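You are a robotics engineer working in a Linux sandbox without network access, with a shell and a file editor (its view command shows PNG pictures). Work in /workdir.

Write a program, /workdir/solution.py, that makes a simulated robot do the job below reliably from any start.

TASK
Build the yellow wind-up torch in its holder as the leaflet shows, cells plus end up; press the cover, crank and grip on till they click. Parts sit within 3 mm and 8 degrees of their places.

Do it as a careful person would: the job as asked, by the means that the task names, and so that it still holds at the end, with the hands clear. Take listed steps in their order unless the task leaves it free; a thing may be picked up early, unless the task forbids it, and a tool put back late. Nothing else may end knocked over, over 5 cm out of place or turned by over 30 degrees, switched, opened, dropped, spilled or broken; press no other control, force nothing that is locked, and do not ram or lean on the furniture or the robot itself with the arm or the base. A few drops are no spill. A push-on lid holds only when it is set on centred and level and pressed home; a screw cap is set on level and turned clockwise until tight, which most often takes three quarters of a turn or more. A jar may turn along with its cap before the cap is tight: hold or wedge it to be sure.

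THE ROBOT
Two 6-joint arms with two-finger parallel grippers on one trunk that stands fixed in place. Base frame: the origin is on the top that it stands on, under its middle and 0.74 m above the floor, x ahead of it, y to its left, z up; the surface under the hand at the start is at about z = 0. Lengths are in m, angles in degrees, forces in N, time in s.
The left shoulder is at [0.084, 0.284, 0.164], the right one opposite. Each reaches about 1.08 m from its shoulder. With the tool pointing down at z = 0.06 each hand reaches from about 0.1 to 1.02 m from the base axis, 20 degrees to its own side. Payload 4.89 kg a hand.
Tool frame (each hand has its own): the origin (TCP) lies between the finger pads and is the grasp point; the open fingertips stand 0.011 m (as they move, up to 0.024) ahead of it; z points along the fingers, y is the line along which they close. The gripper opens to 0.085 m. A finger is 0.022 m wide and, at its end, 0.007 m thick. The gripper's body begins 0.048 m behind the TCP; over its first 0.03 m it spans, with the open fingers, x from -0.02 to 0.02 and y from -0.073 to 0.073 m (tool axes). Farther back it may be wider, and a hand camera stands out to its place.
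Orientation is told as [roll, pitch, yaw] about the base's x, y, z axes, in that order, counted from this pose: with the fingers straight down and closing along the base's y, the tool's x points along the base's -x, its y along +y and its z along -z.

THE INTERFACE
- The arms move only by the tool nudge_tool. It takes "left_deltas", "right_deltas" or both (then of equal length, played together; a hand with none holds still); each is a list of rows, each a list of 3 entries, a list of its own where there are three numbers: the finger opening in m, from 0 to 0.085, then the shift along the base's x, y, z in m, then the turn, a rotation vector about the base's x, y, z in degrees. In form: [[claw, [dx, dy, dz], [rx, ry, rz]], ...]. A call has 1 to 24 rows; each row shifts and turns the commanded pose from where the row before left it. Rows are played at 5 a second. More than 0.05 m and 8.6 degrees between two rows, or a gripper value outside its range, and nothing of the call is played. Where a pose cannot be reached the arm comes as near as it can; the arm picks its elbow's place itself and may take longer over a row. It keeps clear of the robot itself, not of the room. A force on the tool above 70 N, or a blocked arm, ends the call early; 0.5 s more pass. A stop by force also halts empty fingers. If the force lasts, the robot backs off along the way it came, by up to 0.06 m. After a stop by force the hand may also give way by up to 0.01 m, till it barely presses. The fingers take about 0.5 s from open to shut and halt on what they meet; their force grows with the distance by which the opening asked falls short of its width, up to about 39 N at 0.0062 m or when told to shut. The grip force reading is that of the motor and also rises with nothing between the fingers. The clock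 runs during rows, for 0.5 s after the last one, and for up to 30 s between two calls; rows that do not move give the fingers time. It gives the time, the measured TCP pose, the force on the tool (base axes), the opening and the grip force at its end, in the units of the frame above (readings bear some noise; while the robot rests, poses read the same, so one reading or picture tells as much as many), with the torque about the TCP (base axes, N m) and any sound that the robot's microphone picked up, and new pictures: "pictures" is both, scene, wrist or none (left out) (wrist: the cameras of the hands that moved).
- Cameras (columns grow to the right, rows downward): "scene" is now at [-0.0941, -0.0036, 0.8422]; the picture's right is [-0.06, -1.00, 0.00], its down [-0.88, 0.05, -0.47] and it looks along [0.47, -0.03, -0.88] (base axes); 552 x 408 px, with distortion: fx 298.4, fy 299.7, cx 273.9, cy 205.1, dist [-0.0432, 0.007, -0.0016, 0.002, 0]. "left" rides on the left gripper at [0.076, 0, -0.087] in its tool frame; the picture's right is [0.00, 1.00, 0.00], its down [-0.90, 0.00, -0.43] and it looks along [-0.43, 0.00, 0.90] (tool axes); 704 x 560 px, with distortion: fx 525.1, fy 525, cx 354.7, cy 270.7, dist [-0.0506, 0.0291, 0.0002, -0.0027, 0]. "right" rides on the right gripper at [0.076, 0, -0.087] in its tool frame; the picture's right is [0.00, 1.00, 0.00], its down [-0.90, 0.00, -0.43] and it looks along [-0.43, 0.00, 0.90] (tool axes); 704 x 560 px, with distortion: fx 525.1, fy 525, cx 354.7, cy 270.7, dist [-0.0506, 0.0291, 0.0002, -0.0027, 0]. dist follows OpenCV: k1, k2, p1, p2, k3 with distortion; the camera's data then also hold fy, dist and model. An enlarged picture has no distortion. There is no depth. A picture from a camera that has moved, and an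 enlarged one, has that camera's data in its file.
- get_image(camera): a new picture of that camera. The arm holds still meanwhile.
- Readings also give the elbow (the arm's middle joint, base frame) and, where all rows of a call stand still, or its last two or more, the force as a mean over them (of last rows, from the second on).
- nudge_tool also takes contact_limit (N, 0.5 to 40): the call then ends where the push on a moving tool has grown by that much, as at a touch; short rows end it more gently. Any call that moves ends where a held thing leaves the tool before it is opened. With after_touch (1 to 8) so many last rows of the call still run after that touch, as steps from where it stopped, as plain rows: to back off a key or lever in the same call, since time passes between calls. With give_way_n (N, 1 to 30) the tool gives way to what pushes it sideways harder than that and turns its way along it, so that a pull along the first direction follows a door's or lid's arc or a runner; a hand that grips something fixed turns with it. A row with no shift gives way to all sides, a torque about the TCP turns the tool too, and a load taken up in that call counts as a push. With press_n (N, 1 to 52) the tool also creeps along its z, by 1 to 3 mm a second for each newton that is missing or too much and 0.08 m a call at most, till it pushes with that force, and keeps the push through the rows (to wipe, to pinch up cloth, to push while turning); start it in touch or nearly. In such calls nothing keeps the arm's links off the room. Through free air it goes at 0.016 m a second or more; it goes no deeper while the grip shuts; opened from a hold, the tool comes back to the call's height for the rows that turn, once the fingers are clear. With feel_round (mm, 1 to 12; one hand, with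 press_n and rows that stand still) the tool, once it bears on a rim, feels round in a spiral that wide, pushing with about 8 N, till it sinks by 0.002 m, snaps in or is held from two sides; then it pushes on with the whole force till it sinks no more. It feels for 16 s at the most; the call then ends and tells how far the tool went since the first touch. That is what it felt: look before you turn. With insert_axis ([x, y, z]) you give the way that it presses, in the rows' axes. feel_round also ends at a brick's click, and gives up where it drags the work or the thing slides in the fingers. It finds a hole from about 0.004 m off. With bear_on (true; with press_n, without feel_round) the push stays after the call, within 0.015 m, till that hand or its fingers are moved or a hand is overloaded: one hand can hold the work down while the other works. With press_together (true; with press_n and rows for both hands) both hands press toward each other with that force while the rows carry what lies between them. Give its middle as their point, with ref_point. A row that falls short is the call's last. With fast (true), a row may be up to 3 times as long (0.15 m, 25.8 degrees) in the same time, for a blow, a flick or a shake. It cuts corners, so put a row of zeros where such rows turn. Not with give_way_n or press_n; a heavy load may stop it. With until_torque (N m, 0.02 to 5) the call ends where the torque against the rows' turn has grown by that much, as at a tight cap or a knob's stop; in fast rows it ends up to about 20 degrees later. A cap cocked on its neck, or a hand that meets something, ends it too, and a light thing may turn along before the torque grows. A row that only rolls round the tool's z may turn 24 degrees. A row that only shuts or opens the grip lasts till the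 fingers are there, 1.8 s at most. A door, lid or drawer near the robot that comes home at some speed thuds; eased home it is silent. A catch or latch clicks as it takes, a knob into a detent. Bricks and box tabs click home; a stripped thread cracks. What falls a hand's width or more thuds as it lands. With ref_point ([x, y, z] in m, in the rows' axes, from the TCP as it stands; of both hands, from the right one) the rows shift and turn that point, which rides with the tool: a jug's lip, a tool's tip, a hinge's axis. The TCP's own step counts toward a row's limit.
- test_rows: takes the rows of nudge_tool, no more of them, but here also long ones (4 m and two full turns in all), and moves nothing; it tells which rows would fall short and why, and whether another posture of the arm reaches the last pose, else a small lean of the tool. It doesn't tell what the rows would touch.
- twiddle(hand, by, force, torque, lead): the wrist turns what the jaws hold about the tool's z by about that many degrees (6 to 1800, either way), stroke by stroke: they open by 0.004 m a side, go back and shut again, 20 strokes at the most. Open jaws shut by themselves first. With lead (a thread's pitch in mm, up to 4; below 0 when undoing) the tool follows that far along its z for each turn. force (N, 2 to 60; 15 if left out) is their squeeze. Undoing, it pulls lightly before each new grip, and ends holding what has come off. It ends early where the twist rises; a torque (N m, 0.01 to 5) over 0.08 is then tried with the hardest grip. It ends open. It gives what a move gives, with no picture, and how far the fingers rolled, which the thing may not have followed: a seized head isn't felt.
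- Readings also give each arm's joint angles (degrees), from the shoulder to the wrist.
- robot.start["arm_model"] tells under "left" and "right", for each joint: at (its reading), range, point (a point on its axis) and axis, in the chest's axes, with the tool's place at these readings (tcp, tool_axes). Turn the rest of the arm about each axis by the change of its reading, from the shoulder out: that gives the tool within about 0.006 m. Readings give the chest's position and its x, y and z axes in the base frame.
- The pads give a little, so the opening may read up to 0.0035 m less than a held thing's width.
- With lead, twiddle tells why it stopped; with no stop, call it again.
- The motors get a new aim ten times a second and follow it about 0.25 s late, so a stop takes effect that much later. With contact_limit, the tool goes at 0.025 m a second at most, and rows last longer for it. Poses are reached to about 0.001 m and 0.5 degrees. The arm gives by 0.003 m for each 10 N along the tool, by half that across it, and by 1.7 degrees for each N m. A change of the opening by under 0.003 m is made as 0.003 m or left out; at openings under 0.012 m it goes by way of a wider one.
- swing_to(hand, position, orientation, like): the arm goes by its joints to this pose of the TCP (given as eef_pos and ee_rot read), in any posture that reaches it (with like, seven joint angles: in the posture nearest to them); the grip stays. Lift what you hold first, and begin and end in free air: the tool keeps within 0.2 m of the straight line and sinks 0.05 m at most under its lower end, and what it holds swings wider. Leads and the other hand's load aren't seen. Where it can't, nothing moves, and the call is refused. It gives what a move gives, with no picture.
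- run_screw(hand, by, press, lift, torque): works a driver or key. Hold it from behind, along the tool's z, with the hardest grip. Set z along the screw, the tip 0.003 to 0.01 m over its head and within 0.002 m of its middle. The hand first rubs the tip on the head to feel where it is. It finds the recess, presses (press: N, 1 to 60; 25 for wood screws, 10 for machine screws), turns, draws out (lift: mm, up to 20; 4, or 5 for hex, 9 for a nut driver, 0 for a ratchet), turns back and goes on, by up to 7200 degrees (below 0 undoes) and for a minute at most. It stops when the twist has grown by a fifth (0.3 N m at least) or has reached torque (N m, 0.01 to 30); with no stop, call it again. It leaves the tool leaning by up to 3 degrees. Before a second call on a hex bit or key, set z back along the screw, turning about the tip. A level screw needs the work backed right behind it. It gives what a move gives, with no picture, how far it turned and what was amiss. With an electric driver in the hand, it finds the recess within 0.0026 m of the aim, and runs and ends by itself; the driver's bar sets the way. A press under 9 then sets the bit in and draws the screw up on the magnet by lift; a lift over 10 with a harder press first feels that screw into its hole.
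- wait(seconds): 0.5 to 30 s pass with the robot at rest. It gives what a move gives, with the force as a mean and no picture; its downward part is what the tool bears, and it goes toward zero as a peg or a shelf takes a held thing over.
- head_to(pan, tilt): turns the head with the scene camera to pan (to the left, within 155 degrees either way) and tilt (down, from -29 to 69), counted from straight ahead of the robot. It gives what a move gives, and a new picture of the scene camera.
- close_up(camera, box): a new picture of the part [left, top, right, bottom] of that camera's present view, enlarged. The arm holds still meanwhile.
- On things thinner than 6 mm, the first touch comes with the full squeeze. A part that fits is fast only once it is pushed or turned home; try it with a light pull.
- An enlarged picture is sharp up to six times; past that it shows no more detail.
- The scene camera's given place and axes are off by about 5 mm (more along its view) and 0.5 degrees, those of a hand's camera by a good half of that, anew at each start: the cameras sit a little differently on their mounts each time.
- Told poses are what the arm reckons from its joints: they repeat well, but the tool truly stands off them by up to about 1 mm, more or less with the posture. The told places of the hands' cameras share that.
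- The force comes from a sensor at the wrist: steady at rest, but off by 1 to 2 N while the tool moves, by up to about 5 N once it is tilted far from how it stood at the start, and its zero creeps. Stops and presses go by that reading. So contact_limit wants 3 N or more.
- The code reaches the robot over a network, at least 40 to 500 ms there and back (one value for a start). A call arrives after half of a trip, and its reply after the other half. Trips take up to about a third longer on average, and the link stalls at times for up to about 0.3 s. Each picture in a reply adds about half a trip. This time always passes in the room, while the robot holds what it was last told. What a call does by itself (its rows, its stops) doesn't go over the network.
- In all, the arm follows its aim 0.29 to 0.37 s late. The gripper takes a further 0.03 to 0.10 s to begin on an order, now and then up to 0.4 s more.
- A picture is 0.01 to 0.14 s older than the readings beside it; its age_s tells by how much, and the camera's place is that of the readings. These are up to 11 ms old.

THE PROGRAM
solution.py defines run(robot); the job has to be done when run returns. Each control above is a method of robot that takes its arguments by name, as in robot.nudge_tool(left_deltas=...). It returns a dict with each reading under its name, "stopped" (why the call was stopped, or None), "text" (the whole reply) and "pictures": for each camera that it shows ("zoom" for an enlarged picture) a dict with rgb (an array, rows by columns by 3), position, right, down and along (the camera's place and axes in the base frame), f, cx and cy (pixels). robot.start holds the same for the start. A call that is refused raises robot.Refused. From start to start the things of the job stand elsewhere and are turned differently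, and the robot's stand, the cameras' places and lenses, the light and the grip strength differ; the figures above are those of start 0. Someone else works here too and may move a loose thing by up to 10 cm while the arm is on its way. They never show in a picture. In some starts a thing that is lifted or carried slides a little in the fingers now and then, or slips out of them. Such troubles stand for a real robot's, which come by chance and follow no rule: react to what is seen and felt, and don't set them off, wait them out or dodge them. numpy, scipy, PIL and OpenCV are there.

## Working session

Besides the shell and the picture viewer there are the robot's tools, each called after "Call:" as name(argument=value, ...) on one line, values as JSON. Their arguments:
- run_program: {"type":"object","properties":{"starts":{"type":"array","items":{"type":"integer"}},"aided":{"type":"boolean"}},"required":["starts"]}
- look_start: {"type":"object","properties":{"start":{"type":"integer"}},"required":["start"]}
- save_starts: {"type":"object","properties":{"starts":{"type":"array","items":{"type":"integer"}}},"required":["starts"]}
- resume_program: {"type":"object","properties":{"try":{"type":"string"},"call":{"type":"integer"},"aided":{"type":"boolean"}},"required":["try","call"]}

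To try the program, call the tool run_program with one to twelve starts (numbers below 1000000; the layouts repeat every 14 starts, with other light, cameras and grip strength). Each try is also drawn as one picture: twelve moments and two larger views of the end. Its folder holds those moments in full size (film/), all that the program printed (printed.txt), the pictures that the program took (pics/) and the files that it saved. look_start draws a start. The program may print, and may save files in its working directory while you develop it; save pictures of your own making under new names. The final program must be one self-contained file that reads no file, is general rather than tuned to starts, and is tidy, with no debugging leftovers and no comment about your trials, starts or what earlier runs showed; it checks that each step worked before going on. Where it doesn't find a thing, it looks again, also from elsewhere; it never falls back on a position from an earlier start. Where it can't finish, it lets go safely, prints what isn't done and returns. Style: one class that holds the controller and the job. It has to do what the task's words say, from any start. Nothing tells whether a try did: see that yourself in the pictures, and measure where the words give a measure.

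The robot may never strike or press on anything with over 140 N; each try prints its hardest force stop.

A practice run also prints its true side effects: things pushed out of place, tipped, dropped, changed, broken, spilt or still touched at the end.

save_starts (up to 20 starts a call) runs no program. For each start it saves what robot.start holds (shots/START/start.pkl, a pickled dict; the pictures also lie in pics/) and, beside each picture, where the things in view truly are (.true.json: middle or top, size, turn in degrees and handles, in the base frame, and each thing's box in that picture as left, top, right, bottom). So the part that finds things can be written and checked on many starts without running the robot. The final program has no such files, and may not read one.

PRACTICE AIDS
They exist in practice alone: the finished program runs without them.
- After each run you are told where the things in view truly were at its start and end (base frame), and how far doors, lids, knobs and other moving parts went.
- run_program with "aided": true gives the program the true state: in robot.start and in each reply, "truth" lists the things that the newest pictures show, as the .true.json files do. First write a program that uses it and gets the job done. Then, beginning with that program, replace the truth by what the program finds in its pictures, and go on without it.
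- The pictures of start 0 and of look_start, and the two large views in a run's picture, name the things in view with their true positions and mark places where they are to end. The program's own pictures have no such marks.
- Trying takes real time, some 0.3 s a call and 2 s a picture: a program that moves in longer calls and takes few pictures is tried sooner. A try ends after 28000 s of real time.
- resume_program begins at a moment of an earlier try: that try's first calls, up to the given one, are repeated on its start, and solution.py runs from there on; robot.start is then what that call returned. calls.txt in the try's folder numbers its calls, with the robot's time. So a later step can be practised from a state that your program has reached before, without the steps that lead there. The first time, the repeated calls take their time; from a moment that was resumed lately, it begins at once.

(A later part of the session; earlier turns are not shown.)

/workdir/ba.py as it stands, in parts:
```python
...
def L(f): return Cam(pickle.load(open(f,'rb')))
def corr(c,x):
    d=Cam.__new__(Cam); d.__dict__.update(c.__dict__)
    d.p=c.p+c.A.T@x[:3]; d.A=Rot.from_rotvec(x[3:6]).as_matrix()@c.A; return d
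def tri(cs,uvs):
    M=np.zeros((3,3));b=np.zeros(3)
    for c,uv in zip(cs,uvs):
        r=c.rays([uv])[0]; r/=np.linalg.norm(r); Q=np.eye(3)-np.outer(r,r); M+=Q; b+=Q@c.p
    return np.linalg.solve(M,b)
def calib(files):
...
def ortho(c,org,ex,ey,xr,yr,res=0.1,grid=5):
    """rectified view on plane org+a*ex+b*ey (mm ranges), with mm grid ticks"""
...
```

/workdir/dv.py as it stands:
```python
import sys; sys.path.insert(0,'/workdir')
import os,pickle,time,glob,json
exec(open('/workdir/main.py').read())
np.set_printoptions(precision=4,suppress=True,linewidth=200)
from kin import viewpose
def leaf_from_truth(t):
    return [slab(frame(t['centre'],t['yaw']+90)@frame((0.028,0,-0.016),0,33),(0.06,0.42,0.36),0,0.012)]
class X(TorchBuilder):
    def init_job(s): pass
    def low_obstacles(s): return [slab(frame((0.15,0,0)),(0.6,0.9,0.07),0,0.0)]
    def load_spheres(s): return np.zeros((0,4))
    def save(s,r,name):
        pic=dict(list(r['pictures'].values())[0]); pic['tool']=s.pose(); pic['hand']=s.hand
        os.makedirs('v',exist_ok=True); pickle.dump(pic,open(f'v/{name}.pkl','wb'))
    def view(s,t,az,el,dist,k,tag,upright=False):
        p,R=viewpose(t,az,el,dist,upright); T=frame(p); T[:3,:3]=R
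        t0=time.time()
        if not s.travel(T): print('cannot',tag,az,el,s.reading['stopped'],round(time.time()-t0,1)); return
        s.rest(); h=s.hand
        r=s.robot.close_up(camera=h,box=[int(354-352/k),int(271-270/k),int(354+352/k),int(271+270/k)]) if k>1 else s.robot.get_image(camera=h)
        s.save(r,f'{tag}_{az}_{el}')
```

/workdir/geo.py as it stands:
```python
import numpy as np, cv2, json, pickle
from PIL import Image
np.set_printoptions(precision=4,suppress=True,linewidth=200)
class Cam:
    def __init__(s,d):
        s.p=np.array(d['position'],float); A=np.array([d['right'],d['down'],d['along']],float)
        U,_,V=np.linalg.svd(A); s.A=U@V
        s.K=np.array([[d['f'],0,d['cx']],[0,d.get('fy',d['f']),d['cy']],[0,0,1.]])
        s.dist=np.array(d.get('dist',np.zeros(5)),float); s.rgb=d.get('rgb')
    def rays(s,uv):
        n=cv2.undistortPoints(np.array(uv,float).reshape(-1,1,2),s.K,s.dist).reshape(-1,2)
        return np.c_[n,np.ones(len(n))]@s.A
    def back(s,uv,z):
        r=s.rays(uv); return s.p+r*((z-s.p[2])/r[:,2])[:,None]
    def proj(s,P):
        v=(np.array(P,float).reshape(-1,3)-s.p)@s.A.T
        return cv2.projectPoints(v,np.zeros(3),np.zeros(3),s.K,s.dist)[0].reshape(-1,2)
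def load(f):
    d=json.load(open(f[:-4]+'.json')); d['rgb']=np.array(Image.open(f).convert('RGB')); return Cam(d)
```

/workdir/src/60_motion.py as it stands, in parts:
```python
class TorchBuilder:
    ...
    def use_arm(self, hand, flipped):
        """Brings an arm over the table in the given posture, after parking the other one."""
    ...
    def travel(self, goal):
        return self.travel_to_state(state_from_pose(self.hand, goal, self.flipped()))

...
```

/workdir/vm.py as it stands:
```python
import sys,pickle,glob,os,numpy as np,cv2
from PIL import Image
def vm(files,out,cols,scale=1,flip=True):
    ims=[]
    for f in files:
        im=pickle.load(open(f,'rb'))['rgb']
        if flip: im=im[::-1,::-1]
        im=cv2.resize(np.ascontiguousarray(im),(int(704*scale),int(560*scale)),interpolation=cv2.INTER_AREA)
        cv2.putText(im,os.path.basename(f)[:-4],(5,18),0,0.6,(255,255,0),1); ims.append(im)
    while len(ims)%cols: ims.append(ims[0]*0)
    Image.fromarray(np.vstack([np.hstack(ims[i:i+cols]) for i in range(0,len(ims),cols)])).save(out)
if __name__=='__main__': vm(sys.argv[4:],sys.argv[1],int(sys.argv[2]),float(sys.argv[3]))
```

Call:
run_program(starts=[10], aided=true)

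```text
start 10: the program ran to its end; ended at 300 s after 152 calls; force stops 0; side effects: none; picture: runs/008_start10/film.png
truly, at the start (base frame, m): bottom case middle [0.308, 0.109, 0.016], turned -55.0 degrees; short cell middle [0.19, 0.142, 0.009], turned -53.0 degrees; short cell middle [0.176, 0.206, 0.009], turned -54.0 degrees; short cell middle [0.096, 0.164, 0.009], turned 3.0 degrees; dynamo middle [0.047, 0.086, 0.01], turned -73.0 degrees; white gear middle [0.151, 0.258, 0.006], turned -89.0 degrees; blue gear middle [0.143, 0.155, 0.006], turned -74.0 degrees; red gear middle [-0.015, 0.16, 0.013], turned -74.0 degrees; switch board middle [0.044, -0.175, 0.018], turned -122.0 degrees; triple reflector middle [0.152, -0.26, 0.013], turned -94.0 degrees; flat lens middle [0.023, -0.209, 0.018], turned -122.0 degrees; top cover middle [0.291, -0.179, 0.014], turned -89.0 degrees; crank arm middle [-0.002, -0.268, 0.008], turned -17.0 degrees; leaflet middle [0.509, 0.019, 0.133], turned -92.0 degrees; gear carton middle [0.53, 0.44, 0.065], turned -87.0 degrees; dynamo carton middle [0.54, -0.41, 0.05], turned -94.0 degrees
truly, at the end (base frame, m): bottom case middle [0.308, 0.109, 0.016], turned -55.0 degrees; short cell middle [0.19, 0.142, 0.009], turned -53.0 degrees; short cell middle [0.176, 0.206, 0.009], turned -54.0 degrees; short cell middle [0.096, 0.164, 0.009], turned 3.0 degrees; dynamo middle [0.047, 0.086, 0.01], turned -73.0 degrees; white gear middle [0.151, 0.258, 0.006], turned -89.0 degrees; blue gear middle [0.143, 0.155, 0.006], turned -74.0 degrees; red gear middle [-0.015, 0.16, 0.013], turned -74.0 degrees; switch board middle [0.044, -0.175, 0.018], turned -122.0 degrees; push button middle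 [0.066, -0.037, 0.009], turned -89.0 degrees; triple reflector middle [0.152, -0.26, 0.013], turned -94.0 degrees; flat lens middle [0.023, -0.209, 0.018], turned -122.0 degrees; top cover middle [0.291, -0.179, 0.014], turned -89.0 degrees; crank arm middle [-0.002, -0.268, 0.008], turned -17.0 degrees; crank grip middle [0.281, -0.285, 0.008], turned -70.0 degrees
cannot cal -60 65 None 0.0
cannot cal 90 45 None 0.0
cannot case1 -145 88 None 0.0
cannot case2 -145 88 None 0.0
cannot case2 -55 50 None 0.0
cannot cover0 180 88 None 0.0
cannot cover1 180 88 None 0.0
cannot red 0 88 None 0.0
cannot red 90 88 None 0.0
cannot red 90 45 None 0.0
cannot red -90 45 None 0.0
cannot red 180 45 None 0.0
cannot red 180 30 None 0.5
cannot white 0 88 None 0.0
cannot white 90 45 None 0.0
cannot white 180 45 None 0.0
cannot white 0 30 None 0.0
cannot blue 90 88 None 0.0
cannot blue 0 45 None 0.0
cannot blue 90 45 None 0.0
cannot blue 0 30 None 0.0
cannot blue 180 30 None 0.0
cannot dynamo 0 88 None 0.0
cannot dynamo 90 88 None 0.0
cannot dynamo -90 45 None 0.0
cannot dynamo 180 45 None 0.0
cannot dynamo 0 30 None 0.0
cannot dynamo 180 30 None 0.0
```

```bash
cd /workdir
V=runs/008_start10/v; ls $V | tr '\n' ' '; python3 - <<'EOF'
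from ba import *
V='runs/008_start10/v/'
np.save(V+'x.npy',calib(sorted(glob.glob(V+'cal_*'))))
EOF
python3 vm.py tmp/a.png 3 0.9 $V/case0_-145_{88,55,25}.pkl $V/case1_{-145_55,125_50,-145_25}.pkl $V/case2_{-145_55,125_50,-145_25}.pkl
```

```text
blue_-90_45.pkl blue_0_88.pkl blue_180_45.pkl calB_-90_65.pkl calB_0_65.pkl calB_90_65.pkl cal_-100_65.pkl cal_0_65.pkl cal_100_65.pkl cal_150_75.pkl cal_30_75.pkl cal_60_65.pkl case0_-145_25.pkl case0_-145_55.pkl case0_-145_88.pkl case0_-55_50.pkl case0_125_50.pkl case1_-145_25.pkl case1_-145_55.pkl case1_-55_50.pkl case1_125_50.pkl case2_-145_25.pkl case2_-145_55.pkl case2_125_50.pkl cover0_-90_45.pkl cover0_150_25.pkl cover0_180_45.pkl cover0_90_45.pkl cover1_-90_45.pkl cover1_150_25.pkl cover1_180_45.pkl cover1_90_45.pkl dynamo_0_45.pkl dynamo_90_45.pkl red_0_30.pkl red_0_45.pkl white_-90_45.pkl white_0_45.pkl white_180_30.pkl white_90_88.pkl 628 0.12164785055643988 [ 1.4162 -1.273  -2.7674] [-0.4084 -0.0039 -0.014 ]
```

View /workdir/tmp/a.png

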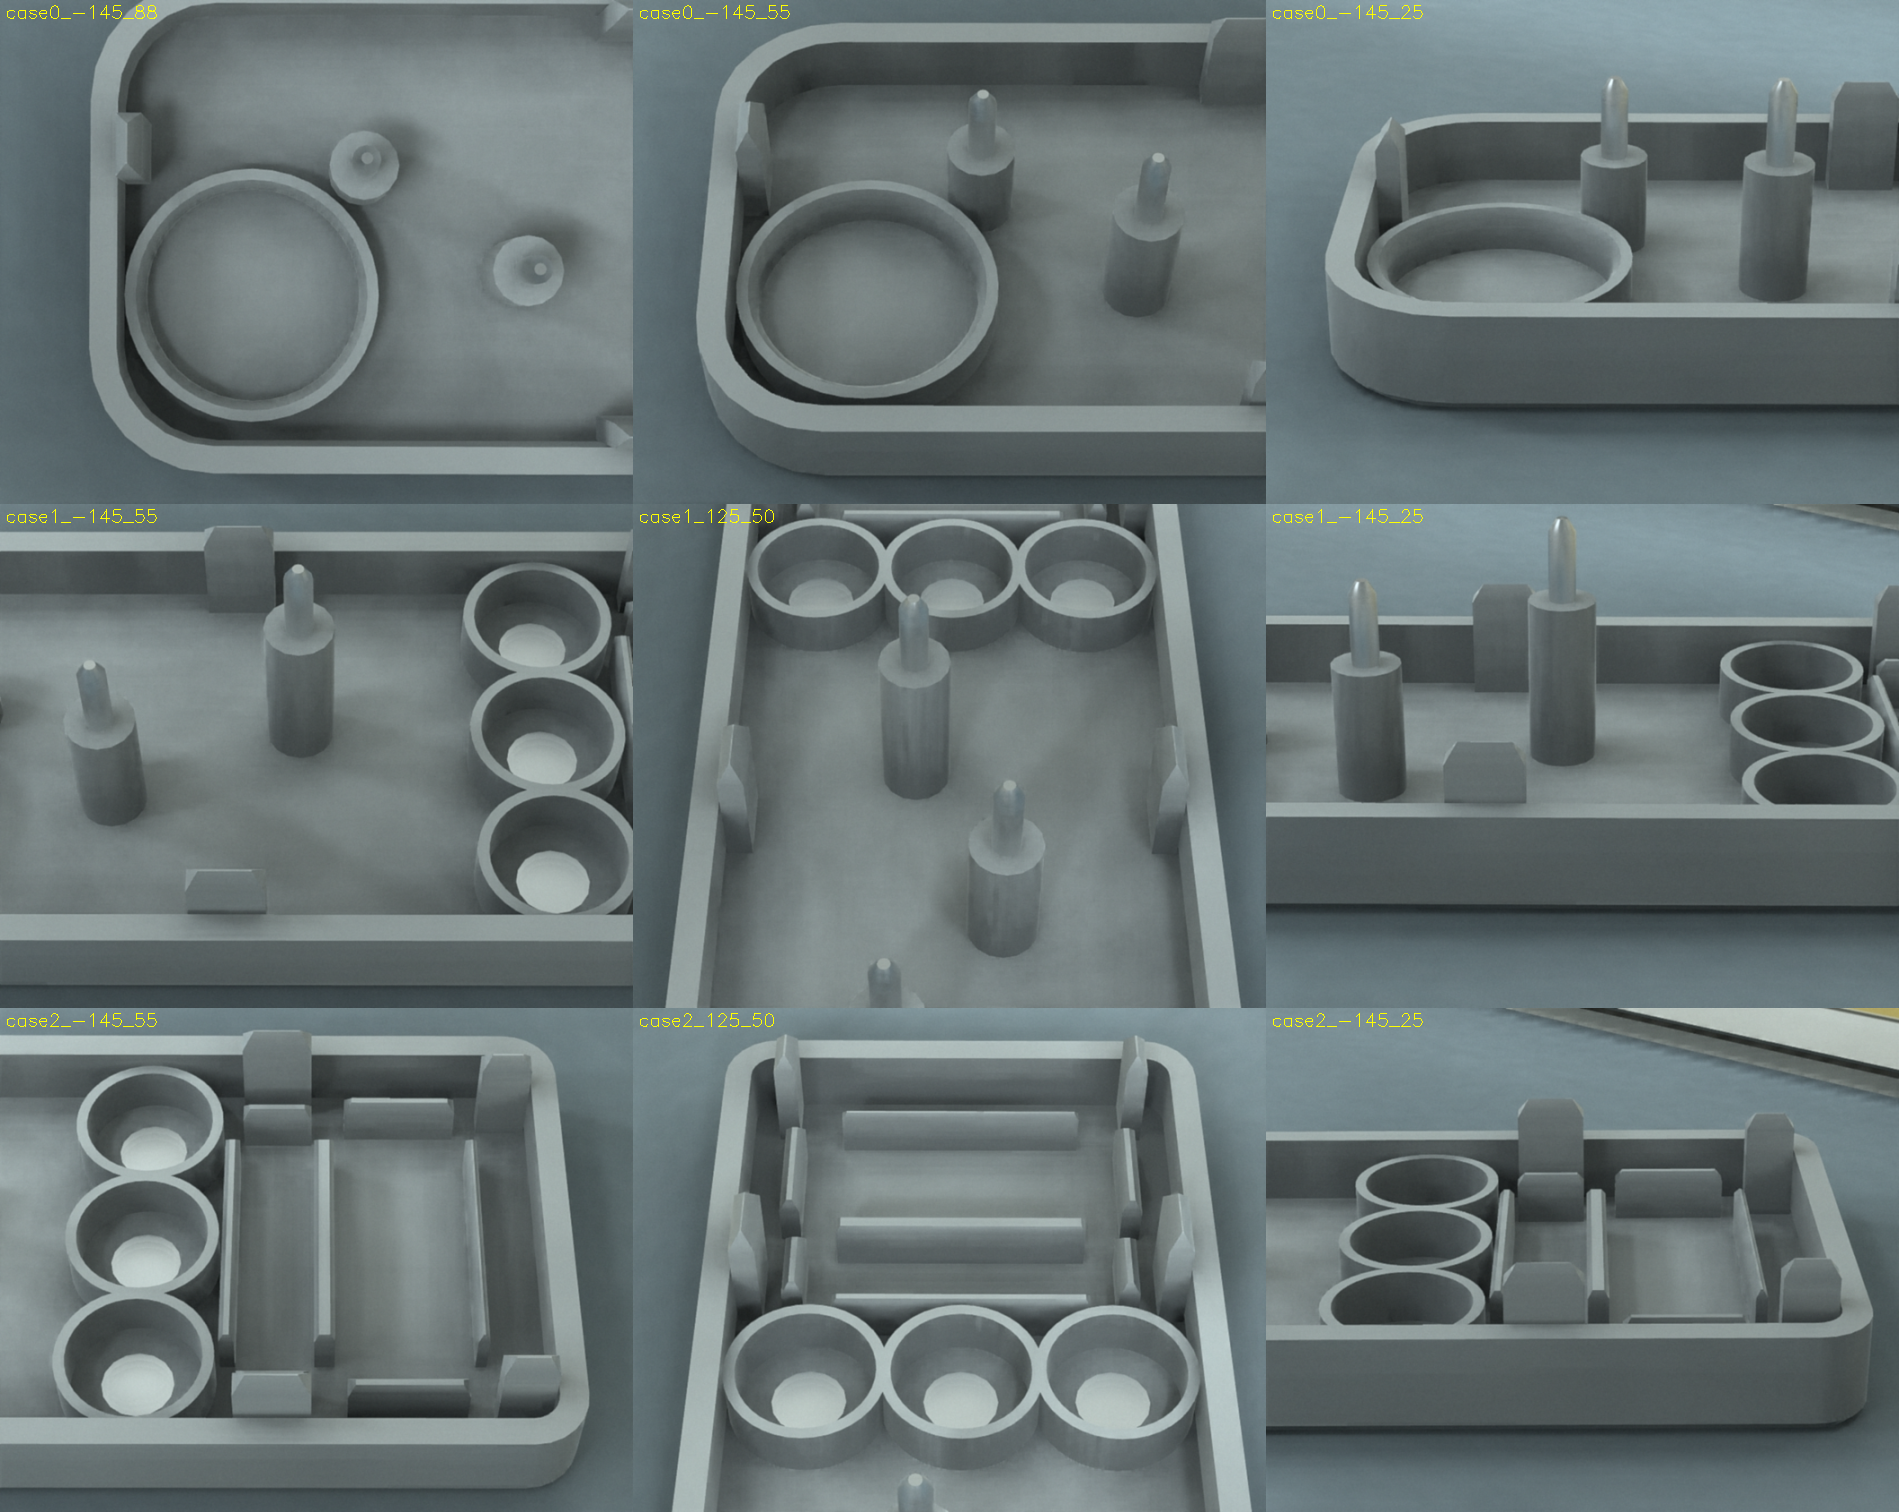

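```bash
cd /workdir; python3 - <<'EOF'
from ba import *
V='runs/008_start10/v/'; x=np.load(V+'x.npy')
from scipy.spatial.transform import Rotation as Rot
R=Rot.from_euler('z',-55,degrees=True).as_matrix(); o=np.array([.308,.109,0])
names=['case0_-145_88','case0_-145_55','case0_-145_25','case1_-145_55','case1_125_50','case1_-145_25','case2_-145_55','case2_125_50','case2_-145_25']
cs=[corr(L(V+n+'.pkl'),x) for n in names]
def T(name,*pts):
    C=[];U=[]
    for u,v in pts:
        k=int(u//633)+3*int(v//504); H=cs[k].rgb.shape[0]
        C.append(cs[k]); U.append((703.5-(u-633*(k%3)+.5)*704/633,H-.5-(v-504*(k//3)+.5)*H/504))
    print(name,(R.T@(tri(C,U)-o)*1000).round(2))
T('pin1 top',(367,158),(983,94),(1615,77))
T('boss1',(364,166),(981,149),(1614,155))
T('pin2 top',(540,269),(1158,157),(1784,79),(1009,785),(89,664))
T('boss2',(528,271),(1147,213),(1779,161),(1006,843))
T('boss2 base',(1137,289),(1773,286),(1003,927))
T('pin3 top',(298,569),(914,599),(1562,517))
T('boss3',(299,627),(915,661),(1562,599))
T('dyn ring',(252,295),(868,288),(1500,260))
T('cell far',(150,1122),(821,567),(1427,1184),(811,1369))
T('cell mid',(142,1234),(952,567),(1416,1240),(961,1369))
T('cell near',(134,1359),(1083,567),(1403,1306),(1112,1369))
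T('contact',(146,1261),(961,1403))
T('rib1 far top',(233,1140),(836,1296),(1506,1190))
T('rib2 far top',(324,1140),(840,1221),(1596,1190))
T('rib3 far top',(469,1140),(845,1113),(1739,1190))
T('rib2 near top',(324,1336),(1081,1221),(1598,1291))
T('stop1 far l',(247,1106),(794,1270),(1521,1174))
T('stop1 far r',(307,1106),(797,1239),(1580,1174))
T('stop2 far l',(349,1100),(791,1180),(1620,1170))
T('stop2 far r',(448,1100),(797,1129),(1717,1170))
T('tab2 far l',(251,1031),(740,1243),(1527,1100))
T('tab2 far r',(304,1031),(746,1194),(1576,1100))
T('tab3 far l',(486,1055),(783,1066),(1753,1114))
T('tab3 far r',(526,1055),(788,1036),(1789,1114))
T('tab1 far l',(213,527),(730,777),(1483,585))
T('tab0 far',(131,117),(753,103),(1392,118))
im=np.hstack([ortho(cs[0],o+[0,0,.011],R[:,0],R[:,1],(-76,-10),(-31,31),0.08),ortho(cs[6],o+[0,0,.011],R[:,0],R[:,1],(10,76),(-31,31),0.08)])
Image.fromarray(im).save('tmp/a.png')
EOF
V=runs/008_start10/v; python3 vm.py tmp/b.png 4 0.68 $V/cover0_{180_45,90_45,150_25}.pkl $V/cover1_{180_45,-90_45,150_25}.pkl $V/red* $V/white_{90_88,180_30}.pkl $V/blue_0_88.pkl $V/dynamo_0_45.pkl
```

```text
pin1 top [-42.65   6.5   23.86]
boss1 [-42.67   6.4   14.34]
pin2 top [-25.08  -5.29  28.  ]
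boss2 [-25.06  -5.35  18.48]
boss2 base [-24.94  -5.41   3.37]
pin3 top [-4.04  4.01 31.99]
boss3 [-4.03  3.99 22.5 ]
dyn ring [-55.28  -7.98   7.7 ]
cell far [23.75 15.99  9.37]
cell mid [23.81  0.    9.26]
cell near [ 23.92 -16.1    9.07]
contact [23.61  0.21  3.58]
rib1 far top [33.53 13.73  9.24]
rib2 far top [44.32 13.76  9.21]
rib3 far top [61.5  13.9   9.06]
rib2 near top [ 44.29 -13.49   9.27]
stop1 far l [35.46 18.15 10.12]
stop1 far r [42.22 18.73  9.11]
stop2 far l [47.75 19.   10.5 ]
stop2 far r [59.15 19.67  9.18]
tab2 far l [35.57 23.93 16.7 ]
tab2 far r [41.84 23.66 17.01]
tab3 far l [63.29 21.11 15.79]
tab3 far r [67.85 20.78 16.08]
tab1 far l [-14.48  23.56  16.8 ]
tab0 far [-68.44  11.35  16.82]
```

View /workdir/tmp/a.png

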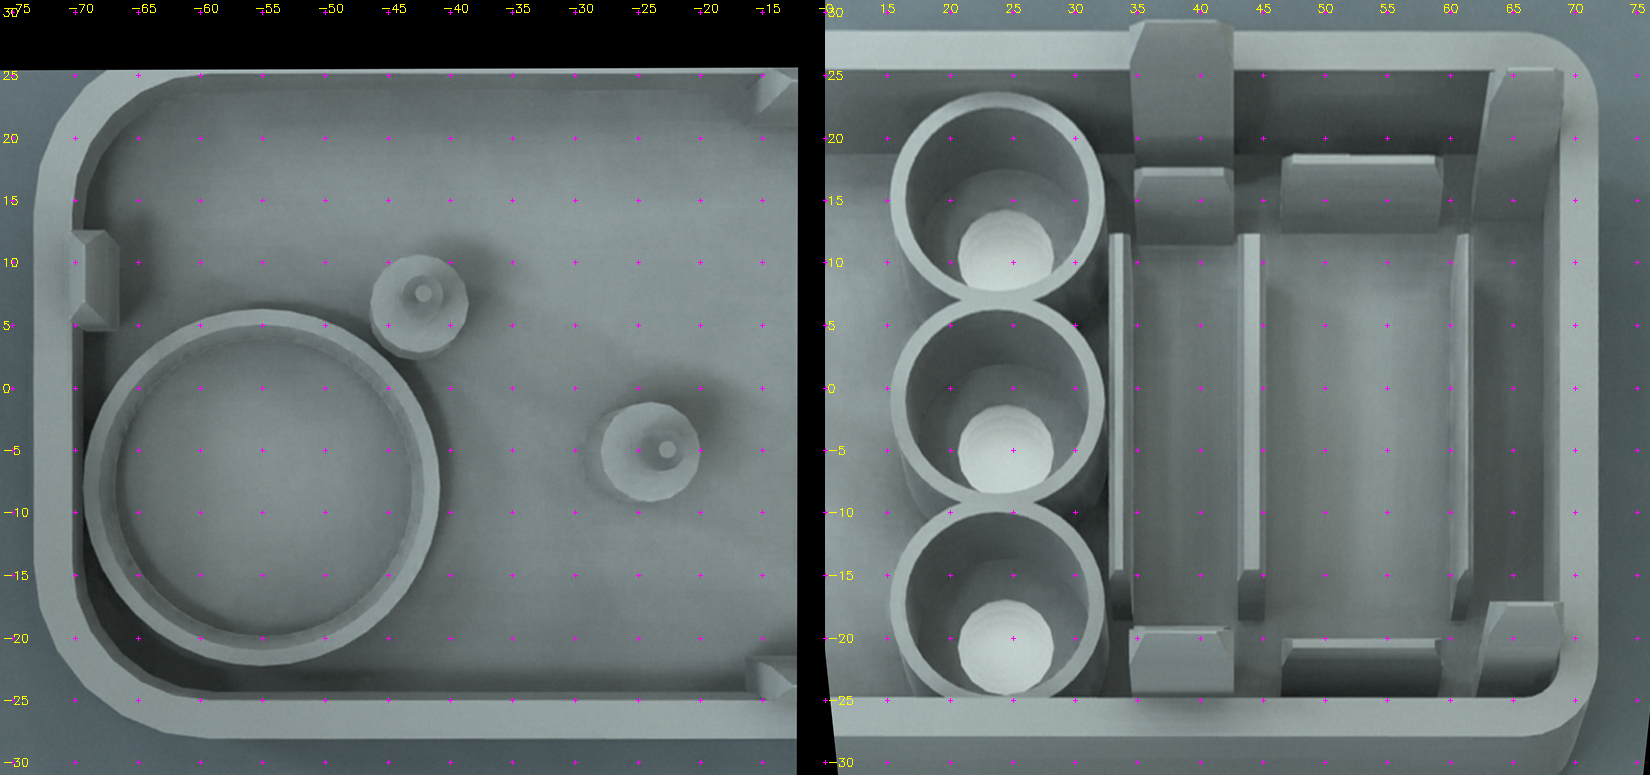

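View /workdir/tmp/b.png

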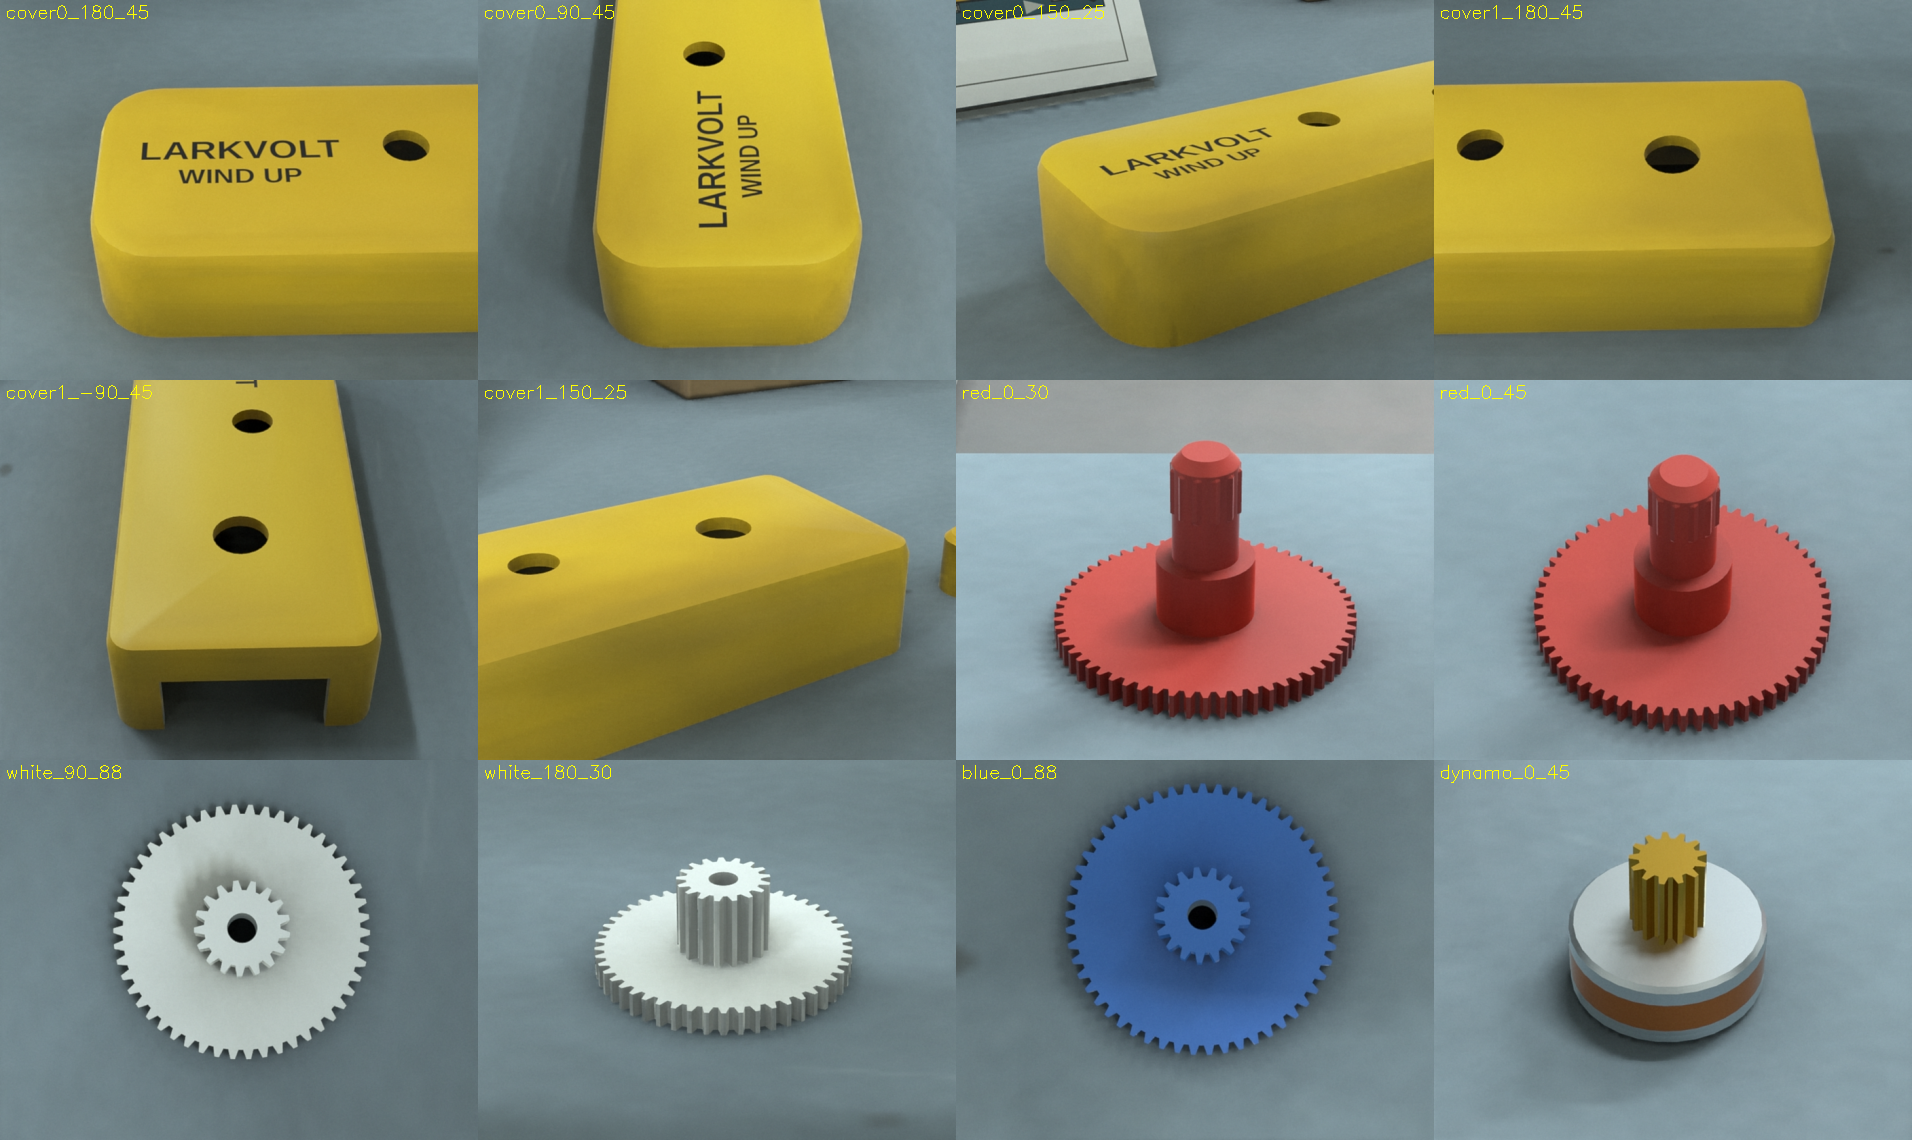

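```bash
cd /workdir && ls && wc -l src/*.py *.py
```

```text
__pycache__
ba.py
build.sh
dev.py
dv.py
geo.py
kin.py
main.py
mont.py
pics
runs
shots
solution.py
src
start0
tmp
vm.py
   61 src/10_head.py
  145 src/20_arm.py
  214 src/60_motion.py
   55 ba.py
   72 dev.py
   21 dv.py
   19 geo.py
   63 kin.py
  420 main.py
   12 mont.py
   22 solution.py
   12 vm.py
 1116 total
```

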